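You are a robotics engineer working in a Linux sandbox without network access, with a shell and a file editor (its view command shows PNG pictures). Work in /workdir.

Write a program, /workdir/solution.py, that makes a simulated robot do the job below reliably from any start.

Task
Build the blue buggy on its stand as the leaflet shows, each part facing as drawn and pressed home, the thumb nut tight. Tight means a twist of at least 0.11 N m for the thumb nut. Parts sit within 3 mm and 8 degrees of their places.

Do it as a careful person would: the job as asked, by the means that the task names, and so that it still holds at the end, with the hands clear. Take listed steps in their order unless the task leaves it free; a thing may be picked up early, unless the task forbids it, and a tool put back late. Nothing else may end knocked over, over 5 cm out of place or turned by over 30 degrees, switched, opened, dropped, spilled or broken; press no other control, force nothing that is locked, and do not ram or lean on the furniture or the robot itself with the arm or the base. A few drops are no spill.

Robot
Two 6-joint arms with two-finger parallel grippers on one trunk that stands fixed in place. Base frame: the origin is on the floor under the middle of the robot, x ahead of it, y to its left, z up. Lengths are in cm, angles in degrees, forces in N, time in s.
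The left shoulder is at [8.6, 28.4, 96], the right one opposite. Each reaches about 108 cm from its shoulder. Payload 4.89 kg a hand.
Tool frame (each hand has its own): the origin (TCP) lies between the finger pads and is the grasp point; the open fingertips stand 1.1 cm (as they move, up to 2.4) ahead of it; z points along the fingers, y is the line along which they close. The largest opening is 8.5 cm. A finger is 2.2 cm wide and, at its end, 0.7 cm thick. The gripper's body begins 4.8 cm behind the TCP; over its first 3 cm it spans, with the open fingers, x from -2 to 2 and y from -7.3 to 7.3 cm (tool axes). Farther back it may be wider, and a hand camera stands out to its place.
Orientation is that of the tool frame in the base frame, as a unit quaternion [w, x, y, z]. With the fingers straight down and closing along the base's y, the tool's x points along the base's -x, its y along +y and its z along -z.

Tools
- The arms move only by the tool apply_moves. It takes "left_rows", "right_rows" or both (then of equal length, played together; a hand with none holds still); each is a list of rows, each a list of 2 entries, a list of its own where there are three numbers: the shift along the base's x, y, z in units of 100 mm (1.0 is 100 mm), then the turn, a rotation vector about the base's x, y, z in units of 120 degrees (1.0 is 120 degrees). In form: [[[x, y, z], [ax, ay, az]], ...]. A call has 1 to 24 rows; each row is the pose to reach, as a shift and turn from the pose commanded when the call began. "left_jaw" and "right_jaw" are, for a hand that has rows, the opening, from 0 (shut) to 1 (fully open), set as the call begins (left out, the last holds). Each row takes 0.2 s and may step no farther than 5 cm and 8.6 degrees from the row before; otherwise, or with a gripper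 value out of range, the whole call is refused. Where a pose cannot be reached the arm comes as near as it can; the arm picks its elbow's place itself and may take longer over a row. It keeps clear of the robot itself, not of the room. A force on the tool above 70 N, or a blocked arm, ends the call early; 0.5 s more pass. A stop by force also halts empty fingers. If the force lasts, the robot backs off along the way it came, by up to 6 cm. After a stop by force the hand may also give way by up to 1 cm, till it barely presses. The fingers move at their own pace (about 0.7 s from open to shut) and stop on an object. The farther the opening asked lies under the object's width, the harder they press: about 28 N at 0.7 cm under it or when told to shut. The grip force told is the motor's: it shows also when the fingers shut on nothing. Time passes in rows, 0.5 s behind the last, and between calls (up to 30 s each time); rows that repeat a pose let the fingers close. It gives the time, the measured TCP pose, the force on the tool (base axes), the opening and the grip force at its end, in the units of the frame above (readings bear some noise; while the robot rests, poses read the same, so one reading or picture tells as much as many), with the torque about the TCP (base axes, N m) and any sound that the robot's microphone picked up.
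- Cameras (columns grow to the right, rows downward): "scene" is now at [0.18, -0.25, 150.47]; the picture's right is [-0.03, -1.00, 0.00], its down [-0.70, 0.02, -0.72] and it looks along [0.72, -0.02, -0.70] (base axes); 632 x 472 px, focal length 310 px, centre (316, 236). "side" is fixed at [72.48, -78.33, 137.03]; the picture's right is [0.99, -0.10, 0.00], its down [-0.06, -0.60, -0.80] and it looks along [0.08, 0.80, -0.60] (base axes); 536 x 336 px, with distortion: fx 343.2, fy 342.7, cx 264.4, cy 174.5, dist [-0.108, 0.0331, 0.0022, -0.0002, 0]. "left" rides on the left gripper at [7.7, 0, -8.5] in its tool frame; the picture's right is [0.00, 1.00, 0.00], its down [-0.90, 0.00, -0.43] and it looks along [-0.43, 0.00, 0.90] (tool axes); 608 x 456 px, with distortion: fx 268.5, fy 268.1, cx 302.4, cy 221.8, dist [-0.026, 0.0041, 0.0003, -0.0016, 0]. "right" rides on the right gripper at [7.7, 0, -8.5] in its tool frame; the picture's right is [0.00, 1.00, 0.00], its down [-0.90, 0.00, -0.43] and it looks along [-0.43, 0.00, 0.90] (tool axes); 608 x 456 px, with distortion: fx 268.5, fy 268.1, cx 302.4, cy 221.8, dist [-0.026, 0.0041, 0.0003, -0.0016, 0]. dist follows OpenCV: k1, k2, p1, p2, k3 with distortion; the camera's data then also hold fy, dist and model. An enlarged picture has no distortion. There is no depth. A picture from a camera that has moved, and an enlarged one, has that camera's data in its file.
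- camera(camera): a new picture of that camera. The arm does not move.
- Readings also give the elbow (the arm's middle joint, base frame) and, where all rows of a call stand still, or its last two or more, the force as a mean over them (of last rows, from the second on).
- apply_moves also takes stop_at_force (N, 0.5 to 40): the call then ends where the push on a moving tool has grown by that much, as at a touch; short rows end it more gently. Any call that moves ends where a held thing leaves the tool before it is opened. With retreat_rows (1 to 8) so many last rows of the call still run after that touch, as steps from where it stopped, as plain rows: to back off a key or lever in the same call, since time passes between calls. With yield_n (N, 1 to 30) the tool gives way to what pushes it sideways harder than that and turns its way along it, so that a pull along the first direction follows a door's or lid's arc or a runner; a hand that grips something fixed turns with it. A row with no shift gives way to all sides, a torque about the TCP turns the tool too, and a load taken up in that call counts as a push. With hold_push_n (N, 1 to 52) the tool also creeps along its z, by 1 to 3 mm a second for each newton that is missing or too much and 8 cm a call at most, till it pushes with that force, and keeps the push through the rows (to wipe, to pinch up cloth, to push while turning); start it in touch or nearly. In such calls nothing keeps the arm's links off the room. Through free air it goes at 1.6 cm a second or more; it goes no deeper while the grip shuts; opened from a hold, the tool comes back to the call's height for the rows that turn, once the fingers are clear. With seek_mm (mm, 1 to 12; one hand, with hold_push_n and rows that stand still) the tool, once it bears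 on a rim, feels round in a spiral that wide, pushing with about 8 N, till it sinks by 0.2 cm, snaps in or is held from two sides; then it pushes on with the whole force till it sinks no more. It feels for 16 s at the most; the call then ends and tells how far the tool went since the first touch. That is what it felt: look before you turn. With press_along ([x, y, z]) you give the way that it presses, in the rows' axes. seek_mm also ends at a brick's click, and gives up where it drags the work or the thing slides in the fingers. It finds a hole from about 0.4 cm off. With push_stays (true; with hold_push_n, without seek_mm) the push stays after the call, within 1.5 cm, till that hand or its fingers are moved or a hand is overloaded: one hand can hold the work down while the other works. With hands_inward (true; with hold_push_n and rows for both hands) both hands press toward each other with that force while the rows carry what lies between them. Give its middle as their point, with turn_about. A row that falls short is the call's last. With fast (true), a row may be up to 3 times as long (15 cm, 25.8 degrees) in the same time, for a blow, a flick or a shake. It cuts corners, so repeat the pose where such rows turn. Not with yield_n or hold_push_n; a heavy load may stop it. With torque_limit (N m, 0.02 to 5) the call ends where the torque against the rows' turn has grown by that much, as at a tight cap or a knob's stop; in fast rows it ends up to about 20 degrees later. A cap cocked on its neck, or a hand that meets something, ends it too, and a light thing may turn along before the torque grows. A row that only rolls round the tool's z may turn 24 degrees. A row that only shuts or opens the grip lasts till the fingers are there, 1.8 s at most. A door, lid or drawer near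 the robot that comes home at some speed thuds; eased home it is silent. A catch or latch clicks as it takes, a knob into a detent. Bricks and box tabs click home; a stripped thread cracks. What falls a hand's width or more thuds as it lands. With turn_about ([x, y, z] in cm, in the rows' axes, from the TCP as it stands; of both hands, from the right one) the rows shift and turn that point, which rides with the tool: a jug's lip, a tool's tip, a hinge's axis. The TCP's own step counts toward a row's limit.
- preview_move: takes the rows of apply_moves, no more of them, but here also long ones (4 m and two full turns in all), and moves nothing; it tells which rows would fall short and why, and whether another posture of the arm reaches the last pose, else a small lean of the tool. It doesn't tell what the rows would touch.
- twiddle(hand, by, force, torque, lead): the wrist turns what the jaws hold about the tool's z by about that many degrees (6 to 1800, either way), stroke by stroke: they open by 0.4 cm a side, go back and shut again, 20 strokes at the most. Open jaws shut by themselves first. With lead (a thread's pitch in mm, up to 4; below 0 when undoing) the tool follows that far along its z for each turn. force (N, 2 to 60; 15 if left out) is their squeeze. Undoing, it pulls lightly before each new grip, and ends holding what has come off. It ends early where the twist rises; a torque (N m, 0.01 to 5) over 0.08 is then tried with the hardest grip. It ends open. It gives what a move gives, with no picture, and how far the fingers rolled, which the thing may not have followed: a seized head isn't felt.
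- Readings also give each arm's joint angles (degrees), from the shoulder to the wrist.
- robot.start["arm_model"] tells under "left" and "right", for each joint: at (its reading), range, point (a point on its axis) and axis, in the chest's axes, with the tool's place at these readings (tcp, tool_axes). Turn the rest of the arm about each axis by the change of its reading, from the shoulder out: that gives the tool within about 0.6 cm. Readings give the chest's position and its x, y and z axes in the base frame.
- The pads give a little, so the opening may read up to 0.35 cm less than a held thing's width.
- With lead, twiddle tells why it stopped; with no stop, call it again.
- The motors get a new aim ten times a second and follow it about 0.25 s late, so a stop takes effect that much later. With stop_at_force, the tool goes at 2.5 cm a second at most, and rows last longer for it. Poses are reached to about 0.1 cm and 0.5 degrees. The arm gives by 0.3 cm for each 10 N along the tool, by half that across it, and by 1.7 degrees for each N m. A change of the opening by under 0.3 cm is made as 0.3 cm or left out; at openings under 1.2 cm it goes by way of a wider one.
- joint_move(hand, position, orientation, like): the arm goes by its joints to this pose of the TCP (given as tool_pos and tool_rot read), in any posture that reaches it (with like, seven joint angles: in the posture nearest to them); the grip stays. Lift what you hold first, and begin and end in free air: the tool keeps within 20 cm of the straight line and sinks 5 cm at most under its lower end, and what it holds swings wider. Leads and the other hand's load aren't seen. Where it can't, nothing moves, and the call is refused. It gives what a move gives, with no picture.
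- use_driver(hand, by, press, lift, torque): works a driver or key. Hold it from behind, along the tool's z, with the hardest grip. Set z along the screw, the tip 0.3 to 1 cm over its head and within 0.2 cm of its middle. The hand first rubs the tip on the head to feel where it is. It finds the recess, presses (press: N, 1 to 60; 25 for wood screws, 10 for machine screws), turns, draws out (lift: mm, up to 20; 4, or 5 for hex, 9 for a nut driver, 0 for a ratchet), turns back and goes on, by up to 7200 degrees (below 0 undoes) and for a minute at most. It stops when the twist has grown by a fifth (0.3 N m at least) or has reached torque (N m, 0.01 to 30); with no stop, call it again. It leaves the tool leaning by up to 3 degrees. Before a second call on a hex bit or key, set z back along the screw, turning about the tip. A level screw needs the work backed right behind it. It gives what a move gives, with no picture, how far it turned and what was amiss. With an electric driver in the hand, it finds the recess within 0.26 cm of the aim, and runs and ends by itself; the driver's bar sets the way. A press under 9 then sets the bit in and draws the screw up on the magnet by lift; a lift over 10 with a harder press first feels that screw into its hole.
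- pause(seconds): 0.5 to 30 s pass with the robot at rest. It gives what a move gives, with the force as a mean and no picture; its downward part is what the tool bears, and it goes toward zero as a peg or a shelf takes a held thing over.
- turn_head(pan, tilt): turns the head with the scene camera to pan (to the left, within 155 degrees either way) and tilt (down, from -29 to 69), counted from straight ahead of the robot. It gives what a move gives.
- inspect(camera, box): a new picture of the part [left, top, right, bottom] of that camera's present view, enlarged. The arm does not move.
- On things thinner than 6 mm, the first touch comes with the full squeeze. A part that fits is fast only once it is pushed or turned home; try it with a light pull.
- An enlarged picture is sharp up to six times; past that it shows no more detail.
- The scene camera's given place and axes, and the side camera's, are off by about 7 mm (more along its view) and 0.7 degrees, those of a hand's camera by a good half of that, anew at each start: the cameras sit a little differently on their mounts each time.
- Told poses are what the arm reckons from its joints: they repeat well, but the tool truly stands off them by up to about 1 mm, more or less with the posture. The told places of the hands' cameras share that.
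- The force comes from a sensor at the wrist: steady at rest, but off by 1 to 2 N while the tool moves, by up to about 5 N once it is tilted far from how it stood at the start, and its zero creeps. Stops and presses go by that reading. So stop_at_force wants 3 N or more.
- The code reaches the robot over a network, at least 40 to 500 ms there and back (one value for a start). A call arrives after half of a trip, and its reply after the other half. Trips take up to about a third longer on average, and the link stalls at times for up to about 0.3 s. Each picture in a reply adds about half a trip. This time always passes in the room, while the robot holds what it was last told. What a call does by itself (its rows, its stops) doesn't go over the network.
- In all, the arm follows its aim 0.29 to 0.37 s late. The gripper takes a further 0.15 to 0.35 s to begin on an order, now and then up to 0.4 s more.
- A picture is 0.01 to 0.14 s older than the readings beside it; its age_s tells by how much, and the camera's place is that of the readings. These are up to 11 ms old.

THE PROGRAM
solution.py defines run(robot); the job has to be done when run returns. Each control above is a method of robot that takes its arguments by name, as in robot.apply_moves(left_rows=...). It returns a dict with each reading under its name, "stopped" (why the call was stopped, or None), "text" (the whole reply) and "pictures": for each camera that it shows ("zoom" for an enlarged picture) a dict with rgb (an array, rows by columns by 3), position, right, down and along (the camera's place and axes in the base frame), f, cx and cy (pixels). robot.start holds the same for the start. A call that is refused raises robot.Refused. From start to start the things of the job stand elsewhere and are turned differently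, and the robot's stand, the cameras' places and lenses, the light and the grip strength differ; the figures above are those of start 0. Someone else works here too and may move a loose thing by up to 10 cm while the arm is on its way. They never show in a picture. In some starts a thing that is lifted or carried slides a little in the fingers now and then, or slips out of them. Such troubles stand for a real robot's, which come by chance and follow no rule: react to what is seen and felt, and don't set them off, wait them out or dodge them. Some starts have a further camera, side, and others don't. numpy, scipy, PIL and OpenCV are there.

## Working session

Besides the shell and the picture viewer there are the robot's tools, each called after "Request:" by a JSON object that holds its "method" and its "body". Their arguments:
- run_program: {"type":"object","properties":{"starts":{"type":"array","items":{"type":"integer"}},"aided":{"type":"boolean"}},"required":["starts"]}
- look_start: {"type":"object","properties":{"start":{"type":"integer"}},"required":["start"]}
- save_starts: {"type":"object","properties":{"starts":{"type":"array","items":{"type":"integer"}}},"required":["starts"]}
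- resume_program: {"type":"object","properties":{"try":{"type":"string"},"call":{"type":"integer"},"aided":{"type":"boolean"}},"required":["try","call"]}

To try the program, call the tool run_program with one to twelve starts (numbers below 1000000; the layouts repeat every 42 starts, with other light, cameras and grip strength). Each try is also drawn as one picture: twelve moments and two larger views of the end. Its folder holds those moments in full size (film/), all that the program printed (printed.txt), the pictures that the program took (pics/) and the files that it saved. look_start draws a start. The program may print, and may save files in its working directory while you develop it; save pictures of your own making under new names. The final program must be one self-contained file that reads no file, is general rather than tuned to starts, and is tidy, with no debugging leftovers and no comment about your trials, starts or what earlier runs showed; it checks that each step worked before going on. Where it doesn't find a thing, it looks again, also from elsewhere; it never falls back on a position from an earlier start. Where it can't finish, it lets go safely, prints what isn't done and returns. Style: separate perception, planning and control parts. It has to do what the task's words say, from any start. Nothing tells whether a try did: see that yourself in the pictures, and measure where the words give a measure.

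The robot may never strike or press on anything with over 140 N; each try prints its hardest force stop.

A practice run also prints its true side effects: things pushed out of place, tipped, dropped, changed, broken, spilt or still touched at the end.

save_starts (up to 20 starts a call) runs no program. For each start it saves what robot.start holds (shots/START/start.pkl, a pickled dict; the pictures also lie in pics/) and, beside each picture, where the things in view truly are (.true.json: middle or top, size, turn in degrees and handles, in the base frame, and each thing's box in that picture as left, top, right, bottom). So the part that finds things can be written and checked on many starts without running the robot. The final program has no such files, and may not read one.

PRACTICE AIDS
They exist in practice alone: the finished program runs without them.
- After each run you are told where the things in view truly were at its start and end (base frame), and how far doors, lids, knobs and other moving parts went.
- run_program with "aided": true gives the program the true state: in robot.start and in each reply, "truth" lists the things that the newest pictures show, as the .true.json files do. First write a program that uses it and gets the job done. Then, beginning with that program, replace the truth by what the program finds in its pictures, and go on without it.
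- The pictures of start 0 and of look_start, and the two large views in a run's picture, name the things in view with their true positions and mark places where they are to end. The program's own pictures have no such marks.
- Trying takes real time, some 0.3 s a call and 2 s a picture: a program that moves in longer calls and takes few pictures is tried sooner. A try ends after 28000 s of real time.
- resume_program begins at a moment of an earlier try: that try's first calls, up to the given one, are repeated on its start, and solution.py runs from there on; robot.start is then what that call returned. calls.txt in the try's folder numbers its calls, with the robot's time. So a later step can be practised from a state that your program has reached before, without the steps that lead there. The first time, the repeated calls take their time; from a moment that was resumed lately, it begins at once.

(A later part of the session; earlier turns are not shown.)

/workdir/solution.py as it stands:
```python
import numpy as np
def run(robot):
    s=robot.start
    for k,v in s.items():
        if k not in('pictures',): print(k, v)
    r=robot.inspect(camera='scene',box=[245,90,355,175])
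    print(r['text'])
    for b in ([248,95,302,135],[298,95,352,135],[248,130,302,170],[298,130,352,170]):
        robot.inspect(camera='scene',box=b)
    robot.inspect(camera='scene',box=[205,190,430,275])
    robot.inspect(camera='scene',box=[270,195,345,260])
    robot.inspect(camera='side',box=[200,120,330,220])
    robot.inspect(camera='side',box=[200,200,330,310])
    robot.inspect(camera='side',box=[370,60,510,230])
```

```bash
cd /workdir; cat > stats.py <<'E'
import pickle,json,glob,os,collections
D=collections.defaultdict(list)
for s in sorted(int(x) for x in os.listdir('shots')):
    seen={}
    for f in glob.glob(f'shots/{s}/pics/*.true.json'):
        for t in json.load(open(f))['things']:
            seen[(t['name'],tuple(t['centre']))]=t
    for (n,c),t in seen.items(): D[n].append((s,t))
for n,l in D.items():
    print(n, l[0][1]['size'], set(k for _,t in l for k in t))
    print('  '+' | '.join(f"{s}:{t['centre']} {t['yaw']:.0f} {t['tilt']}" for s,t in l).replace(', ',','))
E
python3 stats.py
```

```text
gear motor [2.2, 6.4, 3.2] {'tilt', 'foot_top_z', 'name', 'size', 'yaw', 'centre', 'box'}
  0:[85.5,25.8,75.7] 174 90 | 0:[85.9,-25.9,75.7] 2 90 | 1:[85.9,25.9,75.7] 175 90 | 1:[86.2,-25.8,75.7] 3 90 | 2:[89.2,30.3,75.7] 176 90 | 2:[90.9,-20.9,75.7] 5 90 | 3:[85.2,20.3,75.7] 171 90 | 3:[85.9,-30.9,75.7] 4 90 | 4:[85.2,20.5,75.7] 173 90 | 4:[85.9,-30.9,75.7] 3 90 | 5:[90.7,24.5,75.7] 167 90 | 5:[90.9,-25.9,75.7] 2 90 | 6:[85.9,30.1,75.7] 169 90 | 6:[88.9,-22.2,75.7] -4 90 | 7:[83.9,25.3,75.7] 177 90 | 7:[85.9,-25.9,75.7] 3 90 | 8:[87.5,26.0,75.7] 172 90 | 8:[85.9,-25.9,75.7] 4 90 | 9:[88.0,35.3,75.7] 165 90 | 9:[85.9,-15.9,75.7] 1 90 | 10:[90.5,30.3,75.7] 177 90 | 10:[90.9,-20.9,75.7] 3 90 | 11:[88.4,31.3,75.7] 169 90 | 11:[90.9,-20.9,75.7] 2 90 | 12:[86.6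,26.6,75.7] 175 90 | 12:[85.9,-25.9,75.7] 5 90 | 13:[89.2,30.7,75.7] 180 90 | 13:[90.9,-20.9,75.7] 3 90 | 14:[87.0,25.8,75.7] 166 90 | 14:[87.3,-26.0,75.7] 3 90 | 15:[85.9,20.3,75.7] 172 90 | 15:[85.9,-30.9,75.7] 1 90 | 16:[86.3,20.0,75.7] 176 90 | 16:[84.7,-31.0,75.7] 12 90 | 17:[84.4,36.8,75.7] -179 90 | 17:[85.9,-15.9,75.7] 4 90 | 18:[87.0,26.9,75.7] 172 90 | 18:[85.9,-25.9,75.7] 5 90 | 19:[87.7,25.9,75.7] 166 90 | 19:[87.9,-27.0,75.7] -1 90 | 20:[86.3,19.8,75.7] 177 90 | 20:[85.9,-30.9,75.7] 2 90 | 21:[87.2,25.7,75.7] 165 90 | 21:[85.9,-25.9,75.7] 5 90 | 22:[90.9,20.9,75.7] 174 90 | 22:[90.9,-30.9,75.7] 2 90 | 23:[86.0,25.5,75.7] 172 90 | 23:[85.9,-25.9,75.7] 4 90 | 24:[87.1,26.4,75.7] 172 90 | 24:[85.9,-25.9,75.7] 4 90 | 25:[86.8,26.9,75.7] 174 90 | 25:[85.9,-25.9,75.7] 2 90 | 26:[91.4,31.2,75.7] 172 90 | 26:[90.9,-20.9,75.7] 5 90 | 27:[83.0,24.6,75.7] 178 90 | 27:[85.8,-26.0,75.7] 3 90
motor clamp [9.4, 2.0, 0.8] {'tilt', 'foot_top_z', 'name', 'size', 'yaw', 'centre', 'box'}
  0:[70.4,23.7,75.8] -91 0 | 1:[70.8,23.5,75.8] -90 0 | 2:[74.2,27.6,75.8] -89 0 | 3:[70.0,18.9,75.8] -94 0 | 4:[70.1,18.4,75.8] -91 0 | 5:[75.5,24.2,75.8] -98 0 | 6:[70.6,29.2,75.8] -96 0 | 7:[68.9,22.4,75.8] -88 0 | 8:[72.3,24.5,75.8] -93 0 | 9:[72.8,35.5,75.8] -100 0 | 10:[75.5,27.3,75.8] -88 0 | 11:[73.1,30.5,75.8] -96 0 | 12:[71.5,24.2,75.8] -90 0 | 13:[74.4,26.9,75.8] -85 0 | 14:[71.7,25.7,75.8] -99 0 | 15:[70.7,18.6,75.8] -93 0 | 16:[71.3,17.5,75.8] -89 0 | 17:[69.7,33.0,75.8] -84 0 | 18:[71.8,25.2,75.8] -93 0 | 19:[72.4,25.7,75.8] -98 0 | 20:[71.3,16.9,75.8] -88 0 | 21:[71.9,26.0,75.8] -100 0 | 22:[75.8,18.5,75.8] -90 0 | 23:[70.8,23.8,75.8] -93 0 | 24:[72.0,24.7,75.8] -93 0 | 25:[71.6,24.7,75.8] -91 0 | 26:[76.2,29.5,75.8] -93 0 | 27:[68.0,21.5,75.8] -87 0
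buggy wheel [5.6, 5.6, 2.2] {'tilt', 'foot_top_z', 'name', 'size', 'yaw', 'centre', 'box'}
  0:[85.4,15.4,77.4] 4 90 | 0:[86.0,-15.5,77.4] 4 90 | 1:[86.0,15.5,77.4] 5 90 | 1:[86.2,-15.4,77.4] 5 90 | 2:[89.6,19.9,77.4] 6 90 | 2:[91.0,-10.5,77.4] 5 90 | 3:[84.7,9.9,77.4] 1 90 | 3:[86.0,-20.5,77.4] 4 90 | 4:[85.2,10.1,77.4] 4 90 | 4:[86.0,-20.5,77.4] 4 90 | 5:[89.4,14.2,77.4] -3 90 | 5:[91.0,-15.5,77.4] 4 90 | 6:[85.0,19.7,77.4] -1 90 | 6:[90.2,-11.9,77.4] -3 90 | 7:[84.3,14.9,77.4] 6 90 | 7:[86.0,-15.5,77.4] 4 90 | 8:[87.0,15.6,77.4] 1 90 | 8:[86.0,-15.5,77.4] 4 90 | 9:[86.4,25.0,77.4] -5 90 | 9:[86.0,-5.5,77.4] 4 90 | 10:[91.1,19.9,77.4] 7 90 | 10:[91.0,-10.5,77.4] 4 90 | 11:[87.4,20.9,77.4] -1 90 | 11:[91.0,-10.5,77.4] 4 90 | 12:[86.7,16.2,77.4] 4 90 | 12:[86.0,-15.5,77.4] 5 90 | 13:[90.3,20.4,77.4] 10 90 | 13:[91.0,-10.5,77.4] 4 90 | 14:[85.6,15.5,77.4] -4 90 | 14:[87.4,-15.6,77.4] 4 90 | 15:[85.6,9.9,77.4] 2 90 | 15:[86.0,-20.5,77.4] 4 90 | 16:[86.5,9.6,77.4] 5 90 | 16:[83.4,-20.6,77.4] 12 90 | 17:[85.6,26.5,77.4] 10 90 | 17:[86.0,-5.5,77.4] 4 90 | 18:[86.6,16.5,77.4] 2 90 | 18:[86.0,-15.5,77.4] 5 90 | 19:[86.3,15.6,77.4] -4 90 | 19:[89.0,-16.7,77.4] -1 90 | 20:[86.8,9.5,77.4] 7 90 | 20:[86.0,-20.5,77.4] 4 90 | 21:[85.4,15.4,77.4] -6 90 | 21:[86.0,-15.5,77.4] 4 90 | 22:[91.0,10.5,77.4] 5 90 | 22:[91.0,-20.5,77.4] 4 90 | 23:[85.6,15.1,77.4] 2 90 | 23:[86.0,-15.5,77.4] 4 90 | 24:[86.8,16.1,77.4] 2 90 | 24:[86.0,-15.5,77.4] 4 90 | 25:[86.7,16.5,77.4] 4 90 | 25:[86.0,-15.5,77.4] 4 90 | 26:[91.0,20.8,77.4] 2 90 | 26:[91.0,-10.5,77.4] 5 90 | 27:[83.5,14.2,77.4] 7 90 | 27:[86.0,-15.6,77.4] 4 90
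head lamp [1.6, 1.7, 2.8] {'tilt', 'foot_top_z', 'name', 'size', 'yaw', 'centre', 'box'}
  0:[69.9,30.9,74.9] -2 93 | 0:[68.2,-11.3,75.3] -56 79 | 1:[91.3,12.0,74.8] 20 94 | 1:[65.5,-13.3,74.7] 108 79 | 2:[77.9,17.3,75.3] 92 79 | 2:[83.5,-8.0,75.3] 33 79 | 3:[64.4,17.2,74.7] 138 79 | 3:[68.8,-20.5,75.3] -179 79 | 4:[89.4,24.4,75.3] 170 79 | 4:[75.1,-13.5,74.7] 14 79 | 5:[93.8,18.6,75.3] -36 79 | 5:[80.9,-15.6,75.3] 19 79 | 6:[63.6,21.6,74.7] 59 79 | 6:[90.7,-4.9,74.8] 121 84 | 7:[70.9,11.1,75.3] 43 79 | 7:[66.4,-17.4,74.7] -152 68 | 8:[69.1,12.2,75.3] 34 79 | 8:[68.8,-8.2,74.9] 96 90 | 9:[90.4,39.9,75.0] -53 90 | 9:[91.7,-9.8,74.9] 14 68 | 10:[91.4,36.3,74.7] 96 79 | 10:[77.4,-4.5,75.1] 94 120 | 11:[73.7,19.3,75.3] 60 79 | 11:[73.9,-3.1,74.7] 86 79 | 12:[88.3,11.4,75.3] 153 79 | 12:[86.3,-19.4,75.3] 73 79 | 13:[95.8,17.3,74.9] -160 90 | 13:[75.9,-15.7,75.3] -69 79 | 14:[69.6,10.8,74.7] -14 79 | 14:[67.9,-12.7,74.7] -75 79 | 15:[66.4,22.3,74.9] -151 82 | 15:[66.3,-23.5,75.4] -106 133 | 16:[67.4,5.3,75.0] 172 107 | 16:[84.2,-16.9,75.3] -77 79 | 17:[71.5,40.5,74.7] 6 79 | 17:[83.1,-11.0,75.3] -96 79 | 18:[89.8,20.6,75.3] 42 79 | 18:[91.7,-20.4,74.7] 131 81 | 19:[93.0,15.3,74.7] -16 79 | 19:[76.4,-8.8,74.7] 9 79 | 20:[66.7,4.8,74.7] -72 79 | 20:[77.9,-13.7,74.7] 155 79 | 21:[86.0,32.5,74.7] 145 79 | 21:[66.4,-14.9,74.8] -178 74 | 22:[96.8,20.1,74.7] 89 79 | 22:[71.5,-16.7,74.8] 153 94 | 23:[77.4,32.6,74.7] 151 79 | 23:[92.5,-15.9,74.7] 5 79 | 24:[71.9,10.2,74.7] 142 79 | 24:[86.4,-21.1,75.3] 123 79 | 25:[87.1,10.0,74.9] 131 92 | 25:[65.7,-15.1,74.7] -101 79 | 26:[97.2,35.4,74.7] 78 79 | 26:[75.2,-10.4,75.3] -177 79 | 27:[65.9,9.2,75.3] -167 79 | 27:[70.2,-20.6,75.3] -84 79
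thumb nut [2.4, 2.4, 1.5] {'tilt', 'foot_top_z', 'name', 'size', 'yaw', 'centre', 'box'}
  0:[67.7,-16.4,75.3] 20 0 | 1:[79.6,-19.6,75.3] 127 0 | 2:[79.4,-9.4,75.3] 101 0 | 3:[91.2,-14.9,74.8] 151 4 | 4:[66.4,-20.4,75.0] 23 44 | 5:[87.7,-19.5,75.3] -98 0 | 6:[85.6,-5.1,75.1] 100 52 | 7:[74.4,-8.1,75.1] -3 90 | 8:[76.9,-21.1,75.3] 14 0 | 9:[72.1,-1.2,75.3] 91 0 | 10:[94.5,-4.4,75.1] 141 50 | 11:[94.4,-14.4,75.3] 96 0 | 12:[78.0,-9.2,74.8] 167 4 | 13:[82.6,-16.2,75.3] -83 0 | 14:[90.4,-9.4,74.8] 93 4 | 15:[89.9,-15.5,75.3] 39 0 | 16:[70.3,-22.6,75.3] -177 0 | 17:[66.0,0.4,74.7] 173 0 | 18:[66.3,-10.4,74.7] 164 0 | 19:[77.5,-13.7,75.3] -90 0 | 20:[67.8,-24.0,75.3] 138 0 | 21:[77.7,-13.3,75.3] -40 0 | 22:[84.9,-22.9,75.3] -40 0 | 23:[88.8,-11.6,75.3] -96 0 | 24:[73.9,-13.0,75.3] -62 0 | 25:[72.7,-13.5,75.3] -53 0 | 26:[71.7,-14.8,74.8] -176 4 | 27:[74.4,-18.1,75.3] 174 0
orange battery pack [5.6, 1.9, 2.8] {'tilt', 'foot_top_z', 'name', 'size', 'yaw', 'centre', 'box'}
  0:[74.7,-13.5,75.5] 152 90 | 1:[76.2,-13.3,75.5] 159 90 | 2:[96.7,-15.5,75.4] -139 85 | 3:[80.7,-24.7,75.5] -88 90 | 4:[78.5,-20.2,76.0] -90 0 | 5:[78.9,-9.1,75.4] -167 102 | 6:[78.6,-10.0,75.5] 106 90 | 7:[78.5,-15.2,76.0] -90 0 | 8:[67.6,-18.4,75.5] -168 90 | 9:[80.8,-0.5,75.5] 32 90 | 10:[82.9,-12.1,75.5] 47 90 | 11:[93.9,-4.6,75.5] 168 106 | 12:[76.2,-19.5,75.5] 115 90 | 13:[78.7,-4.3,75.4] 3 73 | 14:[73.3,-16.9,75.5] -4 90 | 15:[77.4,-16.7,75.5] -117 90 | 16:[87.1,-24.5,75.5] -4 90 | 17:[76.5,-8.3,75.5] -90 90 | 18:[75.2,-18.4,75.5] -90 90 | 19:[81.4,-20.5,75.5] 158 90 | 20:[68.3,-17.6,75.5] 85 90 | 21:[86.9,-20.2,75.5] -169 90 | 22:[90.8,-16.1,75.5] 12 90 | 23:[78.2,-18.6,75.5] -17 90 | 24:[66.5,-14.7,75.4] 128 83 | 25:[91.8,-11.2,75.4] 20 93 | 26:[92.0,-16.2,75.5] -3 90 | 27:[78.5,-15.2,76.0] -91 0
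kit controller [5.8, 4.2, 1.0] {'tilt', 'foot_top_z', 'name', 'size', 'yaw', 'centre', 'box'}
  0:[77.8,25.2,76.2] -91 0 | 1:[78.2,25.1,76.2] -90 0 | 2:[81.6,29.3,76.2] -89 0 | 3:[77.5,20.0,76.2] -94 0 | 4:[77.5,19.8,76.2] -91 0 | 5:[83.0,24.8,76.2] -98 0 | 6:[78.1,30.1,76.2] -96 0 | 7:[76.2,24.2,76.2] -88 0 | 8:[79.8,25.6,76.2] -93 0 | 9:[80.3,35.8,76.2] -100 0 | 10:[82.9,29.2,76.2] -88 0 | 11:[80.6,31.3,76.2] -96 0 | 12:[78.9,25.8,76.2] -90 0 | 13:[81.7,29.2,76.2] -85 0 | 14:[79.3,26.2,76.2] -99 0 | 15:[78.2,19.8,76.2] -93 0 | 16:[78.6,19.1,76.2] -89 0 | 17:[76.9,35.3,76.2] -84 0 | 18:[79.3,26.5,76.2] -93 0 | 19:[80.0,26.2,76.2] -98 0 | 20:[78.6,18.8,76.2] -88 0 | 21:[79.5,26.3,76.2] -100 0 | 22:[83.2,20.1,76.2] -90 0 | 23:[78.3,25.1,76.2] -93 0 | 24:[79.4,26.0,76.2] -93 0 | 25:[79.1,26.2,76.2] -91 0 | 26:[83.7,30.8,76.2] -93 0 | 27:[75.3,23.5,76.2] -87 0
driver shield [5.2, 4.2, 2.1] {'tilt', 'foot_top_z', 'name', 'size', 'yaw', 'centre', 'box'}
  0:[67.4,-35.1,75.1] 78 0 | 1:[77.3,-31.9,75.1] -100 0 | 2:[82.7,-31.0,75.1] 18 0 | 3:[70.5,-37.2,75.1] -114 0 | 4:[79.2,-40.0,75.1] 167 0 | 5:[77.3,-32.8,75.1] -53 0 | 6:[87.8,-28.1,75.3] -77 9 | 7:[75.1,-34.8,75.1] -172 0 | 8:[83.4,-34.6,75.1] -21 0 | 9:[89.4,-22.1,75.3] 172 9 | 10:[100.5,-20.5,75.1] -135 0 | 11:[73.9,-26.4,75.1] 82 0 | 12:[76.6,-32.1,75.3] 136 9 | 13:[100.7,-18.1,75.1] -51 0 | 14:[68.7,-35.0,75.1] 68 0 | 15:[77.2,-36.1,75.3] 0 9 | 16:[96.1,-27.5,75.1] -86 0 | 17:[95.1,-19.4,75.1] -156 0 | 18:[66.2,-28.0,75.4] 0 12 | 19:[87.5,-32.5,75.3] -169 9 | 20:[77.5,-37.7,75.1] -117 0 | 21:[66.1,-32.1,75.1] -90 0 | 22:[83.2,-30.2,76.1] -90 0 | 23:[71.9,-30.5,75.3] 5 9 | 24:[77.5,-31.1,75.3] -2 9 | 25:[90.8,-32.3,75.1] -74 0 | 26:[88.4,-27.8,75.1] -89 0 | 27:[95.5,-25.3,75.1] 138 0
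distance sensor [4.5, 1.5, 3.0] {'tilt', 'foot_top_z', 'name', 'size', 'yaw', 'centre', 'box'}
  0:[79.5,10.7,75.3] -103 90 | 1:[75.7,13.7,75.5] -82 100 | 2:[87.6,23.7,75.3] 165 90 | 3:[76.4,10.5,76.6] -94 2 | 4:[76.9,10.3,76.6] -91 2 | 5:[82.5,15.6,75.5] 87 100 | 6:[76.1,18.7,75.8] 12 116 | 7:[85.0,9.8,75.3] 163 90 | 8:[80.1,13.6,75.3] -130 90 | 9:[77.9,28.6,75.7] -176 110 | 10:[81.0,15.7,75.3] -167 90 | 11:[87.7,26.0,75.3] -152 90 | 12:[76.0,13.0,75.6] 41 94 | 13:[83.6,23.1,75.3] -162 90 | 14:[78.8,12.0,75.3] -75 90 | 15:[77.3,10.2,76.6] -93 2 | 16:[76.3,5.5,75.3] -174 90 | 17:[79.1,22.8,75.3] -142 90 | 18:[84.6,9.7,74.8] -170 43 | 19:[77.9,14.4,75.7] 28 107 | 20:[78.5,9.2,76.6] -88 2 | 21:[77.5,14.0,75.5] 47 100 | 22:[87.9,4.2,74.7] 11 90 | 23:[83.4,11.4,75.3] -176 90 | 24:[76.4,18.1,75.4] 68 72 | 25:[78.9,12.0,75.3] 120 90 | 26:[80.5,17.6,75.3] -30 90 | 27:[75.3,11.7,75.7] 7 109
plug-in receiver [2.6, 1.4, 2.4] {'tilt', 'foot_top_z', 'name', 'size', 'yaw', 'centre', 'box'}
  0:[80.2,-30.4,75.2] 0 118 | 1:[87.9,-33.6,74.7] 8 90 | 2:[75.1,-31.3,74.7] 126 90 | 3:[91.2,-37.6,74.7] -124 90 | 4:[65.9,-35.0,74.7] 130 90 | 5:[86.7,-33.8,74.7] 105 90 | 6:[68.0,-31.0,74.7] 158 90 | 7:[92.0,-25.3,74.7] 55 90 | 8:[89.4,-31.8,74.7] 86 90 | 9:[69.0,-23.7,74.7] -177 90 | 10:[71.4,-22.4,74.7] -74 90 | 11:[92.3,-27.0,74.7] -171 90 | 12:[66.9,-32.3,74.7] 105 90 | 13:[84.1,-26.9,74.7] -69 90 | 14:[84.7,-31.5,75.0] -137 80 | 15:[69.5,-37.7,74.7] -166 90 | 16:[80.9,-27.1,75.3] -72 90 | 17:[73.2,-14.7,75.3] -136 90 | 18:[90.9,-32.7,74.7] -132 90 | 19:[77.3,-32.0,74.7] 125 90 | 20:[67.0,-37.5,74.7] -130 90 | 21:[91.4,-33.0,74.7] -173 90 | 22:[97.1,-37.4,74.7] 140 90 | 23:[80.9,-32.2,74.7] 77 90 | 24:[72.8,-23.5,75.3] 16 90 | 25:[92.3,-25.1,74.7] -117 90 | 26:[99.1,-25.3,74.7] 162 90 | 27:[72.0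,-28.7,75.3] 44 90
power parts card [20.0, 23.0, 1.7] {'tilt', 'foot_top_z', 'name', 'size', 'yaw', 'centre', 'box'}
  0:[79.0,-20.0,74.8] -90 0 | 1:[79.3,-20.0,74.8] -89 0 | 3:[79.0,-25.0,74.8] -90 0 | 4:[79.0,-25.0,74.8] -90 0 | 5:[84.0,-20.0,74.8] -90 0 | 7:[79.0,-20.0,74.8] -90 0 | 8:[79.0,-20.0,74.8] -90 0 | 9:[79.0,-10.0,74.8] -90 0 | 10:[84.0,-15.0,74.8] -90 0 | 11:[84.0,-15.0,74.8] -90 0 | 12:[79.0,-20.0,74.8] -90 0 | 13:[84.0,-15.0,74.8] -90 0 | 14:[80.4,-20.1,74.8] -90 0 | 15:[79.0,-25.0,74.8] -90 0 | 16:[77.1,-26.1,74.8] -82 0 | 17:[79.0,-10.0,74.8] -90 0 | 18:[79.0,-20.0,74.8] -90 0 | 20:[79.0,-25.0,74.8] -90 0 | 21:[79.0,-20.0,74.8] -90 0 | 23:[79.0,-20.0,74.8] -90 0 | 24:[79.0,-20.0,74.8] -90 0 | 25:[79.0,-20.0,74.8] -90 0 | 27:[79.0,-20.0,74.8] -91 0
buggy chassis [10.0, 20.0, 5.7] {'tilt', 'foot_top_z', 'name', 'size', 'yaw', 'centre', 'box'}
  0:[78.3,0.0,79.8] -90 0 | 1:[78.3,0.0,79.8] -90 0 | 3:[78.3,-5.0,79.8] -90 0 | 4:[78.3,-5.0,79.8] -90 0 | 5:[83.3,0.0,79.8] -90 0 | 6:[78.3,5.0,79.8] -90 0 | 7:[78.3,0.0,79.8] -90 0 | 8:[78.3,0.0,79.8] -90 0 | 9:[78.3,10.0,79.8] -90 0 | 11:[83.3,5.0,79.8] -90 0 | 12:[78.3,0.0,79.8] -90 0 | 13:[83.3,5.0,79.8] -90 0 | 14:[78.3,0.0,79.8] -90 0 | 15:[78.3,-5.0,79.8] -90 0 | 16:[78.3,-5.0,79.8] -90 0 | 17:[78.3,10.0,79.8] -90 0 | 18:[78.3,0.0,79.8] -90 0 | 19:[78.3,0.0,79.8] -90 0 | 20:[78.3,-5.0,79.8] -90 0 | 21:[78.3,0.0,79.8] -90 0 | 23:[78.3,0.0,79.8] -90 0 | 24:[78.3,0.0,79.8] -90 0 | 26:[83.3,5.0,79.8] -90 0 | 27:[78.3,0.0,79.8] -90 0
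chassis parts card [20.0, 23.0, 2.2] {'tilt', 'foot_top_z', 'name', 'size', 'yaw', 'centre', 'box'}
  0:[78.5,20.0,75.1] -91 0 | 1:[79.0,20.0,75.1] -90 0 | 2:[82.5,24.3,75.1] -89 0 | 4:[78.2,14.7,75.1] -91 0 | 6:[78.4,24.9,75.1] -96 0 | 8:[80.3,20.5,75.1] -93 0 | 9:[80.2,30.6,75.1] -100 0 | 10:[83.9,24.1,75.1] -88 0 | 11:[80.9,26.1,75.1] -96 0 | 12:[79.7,20.7,75.1] -90 0 | 13:[82.9,24.2,75.1] -85 0 | 15:[78.8,14.7,75.1] -93 0 | 16:[79.5,14.1,75.1] -89 0 | 17:[78.2,30.3,75.1] -84 0 | 18:[79.8,21.3,75.1] -93 0 | 19:[80.0,21.1,75.1] -98 0 | 20:[79.6,13.7,75.1] -88 0 | 22:[84.0,15.0,75.1] -90 0 | 23:[78.9,19.9,75.1] -93 0 | 26:[84.2,25.6,75.1] -93 0 | 27:[76.4,18.4,75.1] -87 0
build stand [12.4, 20.4, 5.1] {'tilt', 'foot_top_z', 'name', 'size', 'yaw', 'centre', 'box'}
  3:[79.0,-5.0,76.5] -90 0 | 7:[79.0,0.0,76.5] -90 0 | 14:[79.0,0.0,76.5] -90 0 | 21:[79.0,0.0,76.5] -90 0 | 24:[79.0,0.0,76.5] -90 0
```

```bash
cd /workdir; cat runs/002_start0/calls.txt; cat runs/002_start0/pics/002_zoom.json; python3 -c "
from PIL import Image
ims=[Image.open(f'runs/002_start0/pics/00{i}_zoom.png') for i in (2,3,4,5)]
print([i.size for i in ims])
W,H=ims[0].size
o=Image.new('RGB',(2*W,2*H))
for k,i in enumerate(ims): o.paste(i,((k%2)*W,(k//2)*H))
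o.save('v.png')"; python3 -c "
import numpy, scipy, cv2, PIL; print(numpy.__version__, scipy.__version__, cv2.__version__, PIL.__version__)"; free -g; which gcc g++ cc; df -h /workdir
```

```text
1 0.1 s inspect
2 0.4 s inspect
3 0.7 s inspect
4 0.9 s inspect
5 1.2 s inspect
6 1.5 s inspect
7 1.7 s inspect
8 2.0 s inspect
9 2.3 s inspect
10 2.6 s inspect
{"position": [0.19, -0.25, 150.47], "right": [-0.0281, -0.9996, 0.0], "down": [-0.6952, 0.0195, -0.7186], "along": [0.7183, -0.0202, -0.6954], "f": 3623.4, "cx": 795.9, "cy": 1652.1, "age_s": 0.035}[(632, 472), (632, 472), (632, 472), (632, 472)]
2.3.5 1.16.1 4.12.0 12.3.0
               total        used        free      shared  buff/cache   available
Mem:               3           0           3           0           0           3
Swap:              0           0           0
Filesystem      Size  Used Avail Use% Mounted on
/dev/vda        252G  1.5G   80G   2% /which: no gcc in (/usr/local/sbin:/usr/local/bin:/usr/sbin:/usr/bin:/sbin:/bin)
which: no g++ in (/usr/local/sbin:/usr/local/bin:/usr/sbin:/usr/bin:/sbin:/bin)
which: no cc in (/usr/local/sbin:/usr/local/bin:/usr/sbin:/usr/bin:/sbin:/bin)
```

View /workdir/v.png

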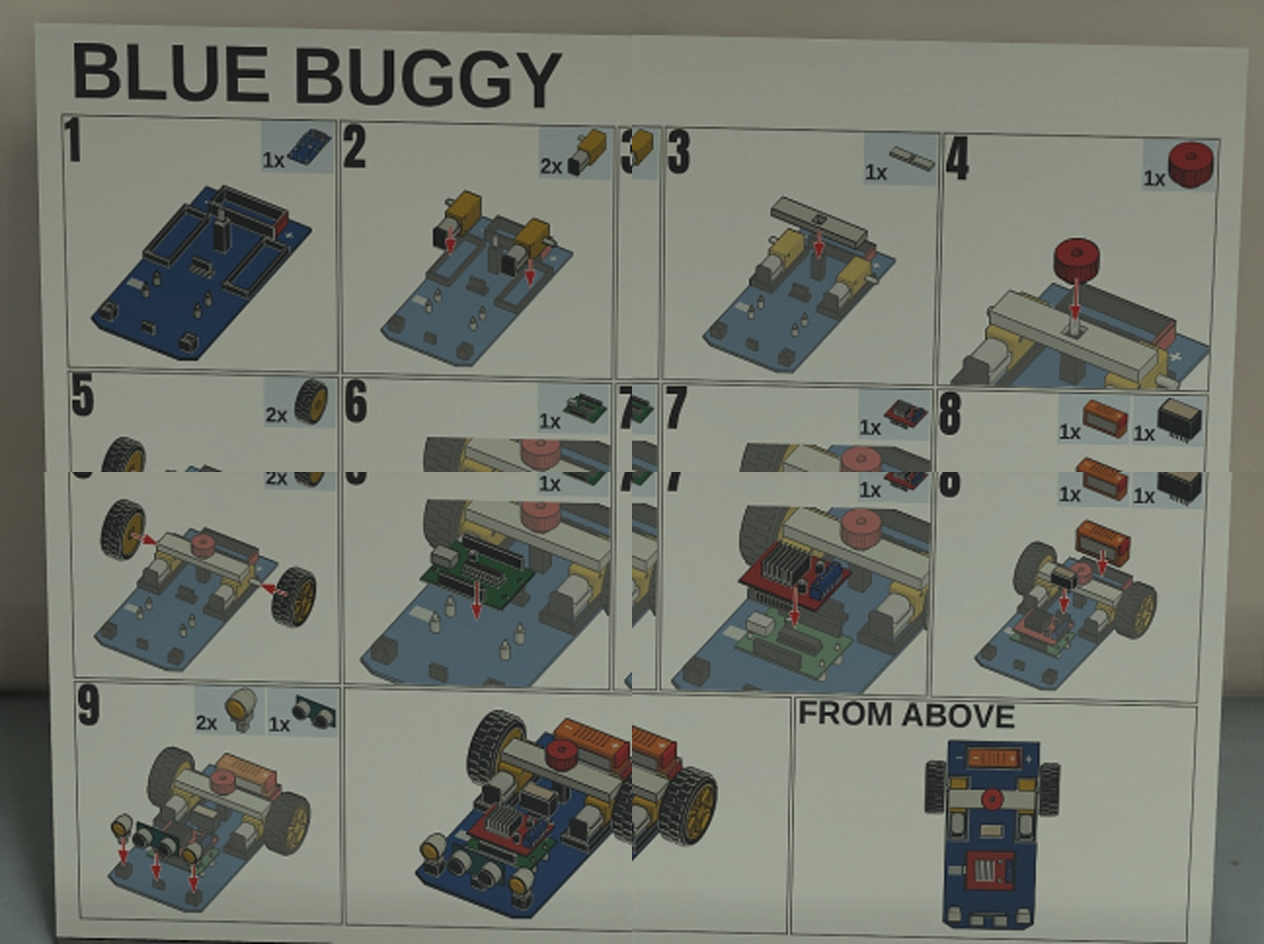

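```bash
mkdir -p /workdir/dev; cd /workdir; cat > dev/lib0.py <<'E'
import numpy as np, pickle
from scipy.spatial.transform import Rotation as Rot
def Rz(a): return Rot.from_euler('z',a,degrees=True).as_matrix()
def Ry(a): return Rot.from_euler('y',a,degrees=True).as_matrix()
def Rx(a): return Rot.from_euler('x',a,degrees=True).as_matrix()
DOWN=np.diag([-1.,1,-1])
def q2R(q): return Rot.from_quat([q[1],q[2],q[3],q[0]]).as_matrix()
CAMP=np.array([7.7,0,-8.5]); CAMA=np.array([-0.4305,0,0.9026])
class Bot:
    def __init__(s,robot):
        s.r=robot; s.last=robot.start; s.cmd={}; s.shots=[]
        for h in('left','right'): s.sync(h)
    def pose(s,h): return np.array(s.last[h+'_tool_pos']),q2R(s.last[h+'_tool_rot'])
    def sync(s,h): s.cmd[h]=s.pose(h)
    def goto(s,h,p,R=None,jaw=None,step=4.5,ang=8,**kw):
        while True:
            p0,R0=s.cmd[h]
            if R is None: R=R0
            d=np.array(p,float)-p0; rv=Rot.from_matrix(R@R0.T).as_rotvec(degrees=True)
            n=max(1,int(np.ceil(max(np.linalg.norm(d)/step,np.linalg.norm(rv)/ang))))
            m=min(n,24)
            rows=[[list(d*k/n/10),list(rv*k/n/120)] for k in range(1,m+1)]
            a={h+'_rows':rows}
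            if jaw is not None: a[h+'_jaw']=jaw
            s.last=s.r.apply_moves(**a,**kw)
            s.cmd[h]=(p0+d*m/n,Rot.from_rotvec(rv*m/n,degrees=True).as_matrix()@R0)
            if s.last['stopped']:
                print('stopped',s.last['stopped']); s.sync(h); return s.last
            if m==n:
                e=np.linalg.norm(s.pose(h)[0]-s.cmd[h][0])
                if e>0.3: print('short',h,p,e)
                return s.last
    def view(s,h,t,dist,R,name,half=None,jaw=None):
        t=np.array(t,float)
        p=t-R@CAMA*dist-R@CAMP
        s.goto(h,p,R,jaw=jaw)
        return s.snap(h,name,half,dist)
    def snap(s,h,name,half=None,dist=None,c=(302,222)):
        if half is None: r=s.r.camera(camera=h); pic=r['pictures'][h]
        else:
            w=half*268.5/dist if dist else half
            r=s.r.inspect(camera=h,box=[int(c[0]-w),int(c[1]-w*.75),int(c[0]+w),int(c[1]+w*.75)]); pic=r['pictures']['zoom']
        s.shots.append(dict(name=name,hand=h,pic=pic,tool=s.pose(h),truth=r.get('truth'),gap=s.last[h+'_finger_gap']))
        return r
    def save(s): pickle.dump(s.shots,open('shots.pkl','wb'))
E
cat > dev/t1.py <<'E'
def run(robot):
    b=Bot(robot)
    r=b.goto('left',[67,42,106],DOWN)
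    print(r['text'], r.keys(), r['pictures'].keys())
    V=Ry(25.5)@DOWN
    h='right'
    r=b.view(h,[79,0,78],26,V,'chassis_top',12)
    print(r['text'], r.keys(), {k:v for k,v in r['pictures']['zoom'].items() if k!='rgb'})
    for x in (72,79,86):
        b.view(h,[x,0,78],22,V,'chassis_top%d'%x,6)
    for x in (72,79,86):
        b.view(h,[x,0,78],22,Ry(-20)@DOWN,'chassis_front%d'%x,6)
    for x in (72,79,86):
        b.view(h,[x,0,78],22,Rz(90)@Ry(-20)@DOWN,'chassis_side%d'%x,6)
    b.goto(h,[79,0,100],DOWN)
    # leaflet
    b.goto(h,[95,3,98],Ry(-30)@DOWN)
    b.snap(h,'leaf')
    b.save()
E
cat dev/lib0.py dev/t1.py > solution.py
```

```text
(no output)
```

Request:
{"method": "run_program", "body": {"starts": [0], "aided": true}}

```text
start 0: the program ran to its end; ended at 27 s after 24 calls; force stops 0; side effects: none; picture: runs/004_start0/film.png
truly, at the start (base frame, cm): gear motor middle [85.5, 25.8, 75.7], turned 174.0 degrees; gear motor middle [85.9, -25.9, 75.7], turned 2.0 degrees; motor clamp middle [70.4, 23.7, 75.8], turned -91.0 degrees; buggy wheel middle [85.4, 15.4, 77.4], turned 4.0 degrees; head lamp middle [69.9, 30.9, 74.9], turned -2.0 degrees; buggy wheel middle [86.0, -15.5, 77.4], turned 4.0 degrees; head lamp middle [68.2, -11.3, 75.3], turned -56.0 degrees; thumb nut middle [67.7, -16.4, 75.3], turned 20.0 degrees; orange battery pack middle [74.7, -13.5, 75.5], turned 152.0 degrees; kit controller middle [77.8, 25.2, 76.2], turned -91.0 degrees; driver shield middle [67.4, -35.1, 75.1], turned 78.0 degrees; distance sensor middle [79.5, 10.7, 75.3], turned -103.0 degrees; plug-in receiver middle [80.2, -30.4, 75.2], turned 0.0 degrees; power parts card middle [79.0, -20.0, 74.8], turned -90.0 degrees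; buggy chassis middle [78.3, 0.0, 79.8], turned -90.0 degrees; chassis parts card middle [78.5, 20.0, 75.1], turned -91.0 degrees
truly, at the end (base frame, cm): gear motor middle [85.5, 25.8, 75.7], turned 174.0 degrees; gear motor middle [85.9, -25.9, 75.7], turned 2.0 degrees; motor clamp middle [70.4, 23.7, 75.8], turned -91.0 degrees; buggy wheel middle [85.4, 15.4, 77.4], turned 4.0 degrees; head lamp middle [69.9, 30.9, 74.9], turned -2.0 degrees; buggy wheel middle [86.0, -15.5, 77.4], turned 4.0 degrees; head lamp middle [68.2, -11.3, 75.3], turned -56.0 degrees; thumb nut middle [67.7, -16.4, 75.3], turned 20.0 degrees; orange battery pack middle [74.7, -13.5, 75.5], turned 152.0 degrees; kit controller middle [77.8, 25.2, 76.2], turned -91.0 degrees; driver shield middle [67.4, -35.1, 75.1], turned 78.0 degrees; distance sensor middle [79.5, 10.7, 75.3], turned -103.0 degrees; plug-in receiver middle [80.2, -30.4, 75.2], turned 0.0 degrees; buggy chassis middle [78.3, 0.0, 79.8], turned -90.0 degrees; build stand middle [79.0, 0.0, 76.5], turned -90.0 degrees; power parts card middle [79.0, -20.0, 74.8], turned -90.0 degrees
clock: 1.7
left_tool_pos: [66.98, 42.07, 105.96]
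left_tool_rot: [0.0, 0.0, 1.0, -0.001]
left_ft_force: [-0.5, -0.9, -0.8]
left_moment: [0.11, -0.08, 0.01]
left_finger_gap: 8.51
left_grasp_force: 0.0
left_joint angles: [-12.8, 14.9, 0.0, 85.3, 100.1, 90.0, -12.8]
left_elbow: [16.8, 43.71, 137.11]
right_tool_pos: [58.78, -19.11, 103.1]
right_tool_rot: [0.0, 0.001, 1.0, 0.0]
right_ft_force: [0.0, 0.1, -0.1]
right_moment: [-0.03, 0.01, 0.01]
right_finger_gap: 8.51
right_grasp_force: 0.1
right_joint angles: [10.0, 11.0, 0.0, 94.4, 105.5, 90.0, 10.1]
right_elbow: [13.88, -39.9, 137.71]
left joints allow a turn about the tool's z of: [160.0, -180.0]
chest position: [-0.01, 0.0, 96.01]
chest axes: [[1.0, 0.0, 0.0], [0.0, 1.0, 0.0], [0.0, 0.0, 1.0]]
head pan, tilt: [-1.6, 44.1] dict_keys(['stopped', 'text', 'clock', 'left_tool_pos', 'left_tool_rot', 'left_ft_force', 'left_moment', 'left_finger_gap', 'left_grasp_force', 'left_joint angles', 'left_elbow', 'right_tool_pos', 'right_tool_rot', 'right_ft_force', 'right_moment', 'right_finger_gap', 'right_grasp_force', 'right_joint angles', 'right_elbow', "left joints allow a turn about the tool's z of", 'chest position', 'chest axes', 'head pan, tilt', 'truth', 'pictures']) dict_keys([])
short right [82.29098749  0.         93.01331076] 6.641180634239665
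2.43 times; it has an f, cx and cy of its own dict_keys(['stopped', 'text', '2.43 times; it has an f, cx and cy of its own', 'truth', 'pictures']) {'position': array([ 72.91,  -3.93, 105.61]), 'right': array([-9.0e-04,  1.0e+00, -2.6e-03]), 'down': array([0.995 , 0.0012, 0.0997]), 'along': array([ 0.0997, -0.0024, -0.995 ]), 'f': 652.2, 'cx': 305.3, 'cy': 228.0, 'age_s': 0.014}
short right [75.29092209  0.         89.01327674] 6.711087679231032
short right [82.29092209  0.         89.01327674] 6.665694109013048
short right [89.29092209  0.         89.01327674] 11.526469790383272
short right [66.4514132   0.         88.06655936] 11.59169476155357
short right [73.4514132   0.         88.06655936] 11.489583396761617
short right [80.4514132   0.         88.06655936] 11.442709372138566
short right [72.         -5.5485868  88.06655936] 11.488732165281936
short right [79.         -5.5485868  88.06655936] 11.494439867316412
short right [86.         -5.5485868  88.06655936] 11.501548726786151
short right [79, 0, 100] 11.460977270721727
short right [95, 3, 98] 11.590845525672403
```

```bash
cd /workdir; cat > dev/k0.py <<'E'
import pickle,numpy as np,os,json
np.set_printoptions(precision=2,suppress=True,linewidth=200)
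for s in range(28):
    d=pickle.load(open(f'shots/{s}/start.pkl','rb'))
    m=d['arm_model']
    print(s,d['chest position'],m['left']['point'][0],d['left_tool_pos'],d['right_tool_pos'],d['left_tool_rot'],np.array(d['right_joint angles']),d['head pan, tilt'],[ (k,p['rgb'].shape[:2],p['f']) for k,p in d['pictures'].items()])
E
python3 dev/k0.py | cut -c1-300
```

```text
0 [-0.01, 0.0, 96.01] [6.0, 42.0, 0.0] [67.33, 39.94, 105.51] [58.78, -19.09, 103.09] [0.0, 0.0, 1.0, -0.001] [ 10.   11.1   0.   94.4 105.5  90.   10.1] [-1.6, 44.1] [('scene', (472, 632), 309.6), ('right', (456, 608), 268.5), ('left', (456, 608), 268.5), ('side', (336, 536), 343.2)]
1 [0.01, -0.02, 96.0] [6.0, 42.0, 0.0] [65.9, 37.63, 111.03] [53.97, -15.17, 109.05] [0.0, 0.0, 1.0, 0.0] [15.1  6.   0.  91.4 97.5 90.  15.2] [0.6, 43.9] [('scene', (472, 632), 237.2), ('right', (456, 608), 268.5), ('left', (456, 608), 268.5), ('side', (336, 536), 343.7)]
2 [0.0, -0.0, 96.0] [6.0, 42.0, 0.0] [51.74, 33.06, 102.64] [53.03, -18.14, 107.62] [0.0, 0.0, 1.0, 0.0] [12.2  3.2  0.  96.5 99.7 90.  12.2] [1.2, 41.9] [('scene', (472, 632), 237.3), ('right', (456, 608), 268.5), ('left', (456, 608), 268.5), ('side', (336, 536), 366.8)]
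3 [0.0, 0.01, 96.0] [6.0, 42.0, 0.0] [52.27, 20.29, 112.23] [58.27, -25.83, 103.41] [0.0, 0.001, 1.0, 0.0] [  3.    7.2   0.   98.4 105.6  90.    3. ] [2.1, 33.5] [('scene', (472, 632), 237.3), ('right', (456, 608), 268.5), ('left', (456, 608), 268.5), ('side', (336, 536), 392.9)]
4 [0.01, -0.01, 96.0] [6.0, 42.0, 0.0] [62.54, 19.6, 102.63] [57.51, -23.72, 102.79] [0.0, 0.001, 1.0, 0.0] [  5.4   7.4   0.   99.1 106.5  90.    5.4] [-6.5, 44.2] [('scene', (472, 632), 240.5), ('right', (456, 608), 268.5), ('left', (456, 608), 268.5), ('side', (336, 536), 356.0)]
5 [-0.01, 0.01, 96.0] [6.0, 42.0, 0.0] [52.43, 19.82, 111.26] [53.62, -16.51, 106.23] [0.0, 0.0, 1.0, 0.0] [ 13.8   5.3   0.   96.4 101.8  89.9  13.9] [-6.0, 42.3] [('scene', (472, 632), 258.2), ('right', (456, 608), 268.5), ('left', (456, 608), 268.5), ('side', (336, 536), 365.4)]
6 [-0.01, 0.01, 96.0] [6.0, 42.0, 0.0] [55.72, 24.07, 112.2] [56.36, -21.12, 112.52] [0.0, 0.0, 1.0, 0.0] [ 8.3  5.   0.  87.4 92.4 90.   8.3] [-9.3, 40.7] [('scene', (472, 632), 316.2), ('right', (456, 608), 268.5), ('left', (456, 608), 268.5), ('side', (336, 536), 370.7)]
7 [0.0, 0.0, 95.99] [6.0, 42.0, 0.0] [61.99, 29.69, 106.04] [68.89, -22.69, 101.86] [-0.001, 0.0, 1.0, 0.0] [  5.4  22.5   0.   81.1 103.7  90.    5.4] [-7.3, 45.0] [('scene', (472, 632), 239.2), ('right', (456, 608), 268.5), ('left', (456, 608), 268.5), ('side', (336, 536), 374.6)]
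8 [-0.01, -0.01, 96.01] [6.0, 42.0, 0.0] [56.27, 32.4, 106.28] [52.31, -20.06, 101.97] [0.0, -0.001, 1.0, 0.0] [ 10.2   3.    0.  105.2 108.3  90.   10.2] [-4.7, 44.0] [('scene', (472, 632), 244.3), ('right', (456, 608), 268.5), ('left', (456, 608), 268.5), ('side', (336, 536), 410.6)]
9 [-0.02, 0.01, 96.01] [6.0, 42.0, 0.0] [51.28, 35.54, 102.87] [54.94, -10.79, 105.03] [0.0, 0.0, 1.0, 0.0] [ 19.2  11.1   0.   91.4 102.6  90.   19.2] [5.9, 44.5] [('scene', (472, 632), 265.2), ('right', (456, 608), 268.5), ('left', (456, 608), 268.5), ('side', (336, 536), 317.8)]
10 [-0.01, 0.0, 96.0] [6.0, 42.0, 0.0] [62.01, 31.64, 108.22] [64.07, -21.92, 109.94] [0.0, 0.0, 1.0, 0.0] [ 6.5 14.8  0.  79.5 94.4 90.   6.6] [14.2, 45.5] [('scene', (472, 632), 305.8), ('right', (456, 608), 268.5), ('left', (456, 608), 268.5), ('side', (336, 536), 337.1)]
11 [0.01, -0.01, 96.0] [6.0, 42.0, 0.0] [55.42, 29.16, 102.18] [54.66, -12.46, 105.59] [0.0, 0.0, 1.0, 0.001] [ 17.7   9.4   0.   92.6 102.1  90.   17.7] [-0.6, 34.1] [('scene', (472, 632), 278.0), ('right', (456, 608), 268.5), ('left', (456, 608), 268.5), ('side', (336, 536), 336.4)]
12 [0.0, -0.01, 95.99] [6.0, 42.0, 0.0] [54.9, 22.4, 105.52] [61.27, -19.41, 106.72] [-0.001, -0.001, 1.0, 0.0] [ 9.3 13.   0.  86.6 99.5 90.   9.3] [-3.2, 43.1] [('scene', (472, 632), 316.0), ('right', (456, 608), 268.5), ('left', (456, 608), 268.5), ('side', (336, 536), 371.4)]
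13 [0.02, 0.0, 96.01] [6.0, 42.0, 0.0] [62.97, 25.78, 101.87] [59.05, -15.41, 103.09] [0.0, 0.0, 1.0, 0.0] [ 13.6  13.5   0.   91.3 104.8  90.   13.6] [-5.6, 36.2] [('scene', (472, 632), 277.5), ('right', (456, 608), 268.5), ('left', (456, 608), 268.5), ('side', (336, 536), 395.1)]
14 [0.01, -0.02, 95.99] [6.0, 42.0, 0.0] [51.65, 21.79, 102.04] [64.64, -17.37, 106.12] [0.0, 0.0, 1.0, 0.0] [10.7 18.5  0.  80.3 98.8 90.  10.7] [-3.7, 43.2] [('scene', (472, 632), 314.5), ('right', (456, 608), 268.5), ('left', (456, 608), 268.5), ('side', (336, 536), 405.9)]
15 [-0.0, -0.02, 95.99] [6.0, 42.0, 0.0] [64.04, 28.05, 103.47] [58.05, -27.44, 109.8] [0.001, 0.0, 1.0, 0.0] [ 1.3  4.6  0.  91.8 96.5 90.   1.4] [-11.5, 44.6] [('scene', (472, 632), 318.2), ('right', (456, 608), 268.5), ('left', (456, 608), 268.5), ('side', (336, 536), 342.6)]
16 [0.0, 0.0, 96.0] [6.0, 42.0, 0.0] [63.78, 27.85, 106.29] [51.63, -21.87, 108.8] [0.001, -0.001, 1.0, 0.002] [ 8.2 -1.   0.  99.1 98.1 90.   8.4] [-6.4, 45.1] [('scene', (472, 632), 249.8), ('right', (456, 608), 268.5), ('left', (456, 608), 268.5), ('side', (336, 536), 383.1)]
17 [0.01, 0.01, 95.98] [6.0, 42.0, 0.0] [65.48, 40.7, 103.03] [63.11, -17.4, 104.56] [0.0, 0.0, 1.0, 0.0] [ 10.9  16.9   0.   84.8 101.7  90.   10.9] [15.4, 40.2] [('scene', (472, 632), 257.5), ('right', (456, 608), 268.5), ('left', (456, 608), 268.5), ('side', (336, 536), 364.8)]
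18 [0.01, 0.0, 96.0] [6.0, 42.0, 0.0] [61.66, 35.97, 108.44] [59.67, -20.77, 106.29] [0.0, 0.0, 1.0, 0.0] [  8.2  10.4   0.   90.3 100.7  90.    8.2] [-3.6, 43.6] [('scene', (472, 632), 309.7), ('right', (456, 608), 268.5), ('left', (456, 608), 268.5), ('side', (336, 536), 366.1)]
19 [0.02, 0.0, 96.0] [6.0, 42.0, 0.0] [66.18, 38.25, 106.7] [53.56, -16.58, 110.48] [0.0, 0.001, 1.0, 0.0] [13.8  4.3  0.  91.1 95.5 90.  13.8] [1.2, 32.4] [('scene', (472, 632), 303.6), ('right', (456, 608), 268.5), ('left', (456, 608), 268.5), ('side', (336, 536), 425.1)]
20 [-0.01, 0.01, 95.99] [6.0, 42.0, 0.0] [55.42, 26.17, 105.07] [53.19, -27.13, 106.26] [0.0, 0.0, 1.0, 0.0] [  1.8  -1.    0.  102.8 101.9  90.    1.9] [-3.9, 43.1] [('scene', (472, 632), 321.8), ('right', (456, 608), 268.5), ('left', (456, 608), 268.5), ('side', (336, 536), 364.2)]
21 [0.01, -0.0, 95.99] [6.0, 42.0, 0.0] [50.56, 24.22, 108.03] [65.04, -29.9, 102.45] [-0.001, 0.0, 1.0, 0.0] [ -1.2  15.    0.   90.4 105.4  90.   -1.2] [-0.9, 38.5] [('scene', (472, 632), 236.0), ('right', (456, 608), 268.5), ('left', (456, 608), 268.5), ('side', (336, 536), 422.8)]
22 [0.01, -0.01, 96.01] [6.0, 42.0, 0.0] [64.0, 29.47, 106.85] [51.44, -22.25, 105.37] [0.0, 0.001, 1.0, 0.0] [  7.8  -0.6   0.  103.7 103.1  90.    7.8] [-4.7, 41.8] [('scene', (472, 632), 254.9), ('right', (456, 608), 268.5), ('left', (456, 608), 268.5), ('side', (336, 536), 391.3)]
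23 [-0.01, -0.01, 96.0] [6.0, 42.0, 0.0] [61.52, 22.41, 103.44] [57.91, -23.22, 104.45] [0.0, 0.001, 1.0, 0.0] [  5.8   7.5   0.   96.4 103.8  89.9   5.9] [-3.7, 43.8] [('scene', (472, 632), 278.6), ('right', (456, 608), 268.5), ('left', (456, 608), 268.5), ('side', (336, 536), 335.2)]
24 [0.0, -0.0, 96.02] [6.0, 42.0, 0.0] [63.52, 31.58, 108.56] [62.43, -17.23, 102.16] [0.001, 0.0, 1.0, -0.001] [ 11.1  16.9   0.   88.3 105.2  90.   11.1] [2.7, 45.2] [('scene', (472, 632), 303.9), ('right', (456, 608), 268.5), ('left', (456, 608), 268.5), ('side', (336, 536), 321.9)]
25 [-0.0, 0.02, 95.99] [6.0, 42.0, 0.0] [52.19, 20.43, 110.96] [61.1, -26.56, 111.22] [0.0, 0.001, 1.0, 0.0] [ 2.1  8.8  0.  85.  93.8 90.   2.2] [-4.4, 44.3] [('scene', (472, 632), 306.5), ('right', (456, 608), 268.5), ('left', (456, 608), 268.5), ('side', (336, 536), 414.5)]
26 [-0.0, 0.02, 96.01] [6.0, 42.0, 0.0] [65.61, 30.53, 110.69] [41.09, -58.07, 114.46] [0.0, 0.001, 1.0, 0.001] [-44.8 -17.7   0.  104.5  86.9  90.  -44.8] [1.9, 41.2] [('scene', (472, 632), 249.1), ('right', (456, 608), 268.5), ('left', (456, 608), 268.5), ('side', (336, 536), 425.1)]
27 [0.0, 0.01, 95.98] [6.0, 42.0, 0.0] [56.22, 27.39, 111.41] [52.34, -20.12, 103.2] [0.0, 0.001, 1.0, 0.0] [ 10.1   2.5   0.  103.9 106.4  90.   10.2] [-5.7, 45.0] [('scene', (472, 632), 241.3), ('right', (456, 608), 268.5), ('left', (456, 608), 268.5), ('side', (336, 536), 425.1)]
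```

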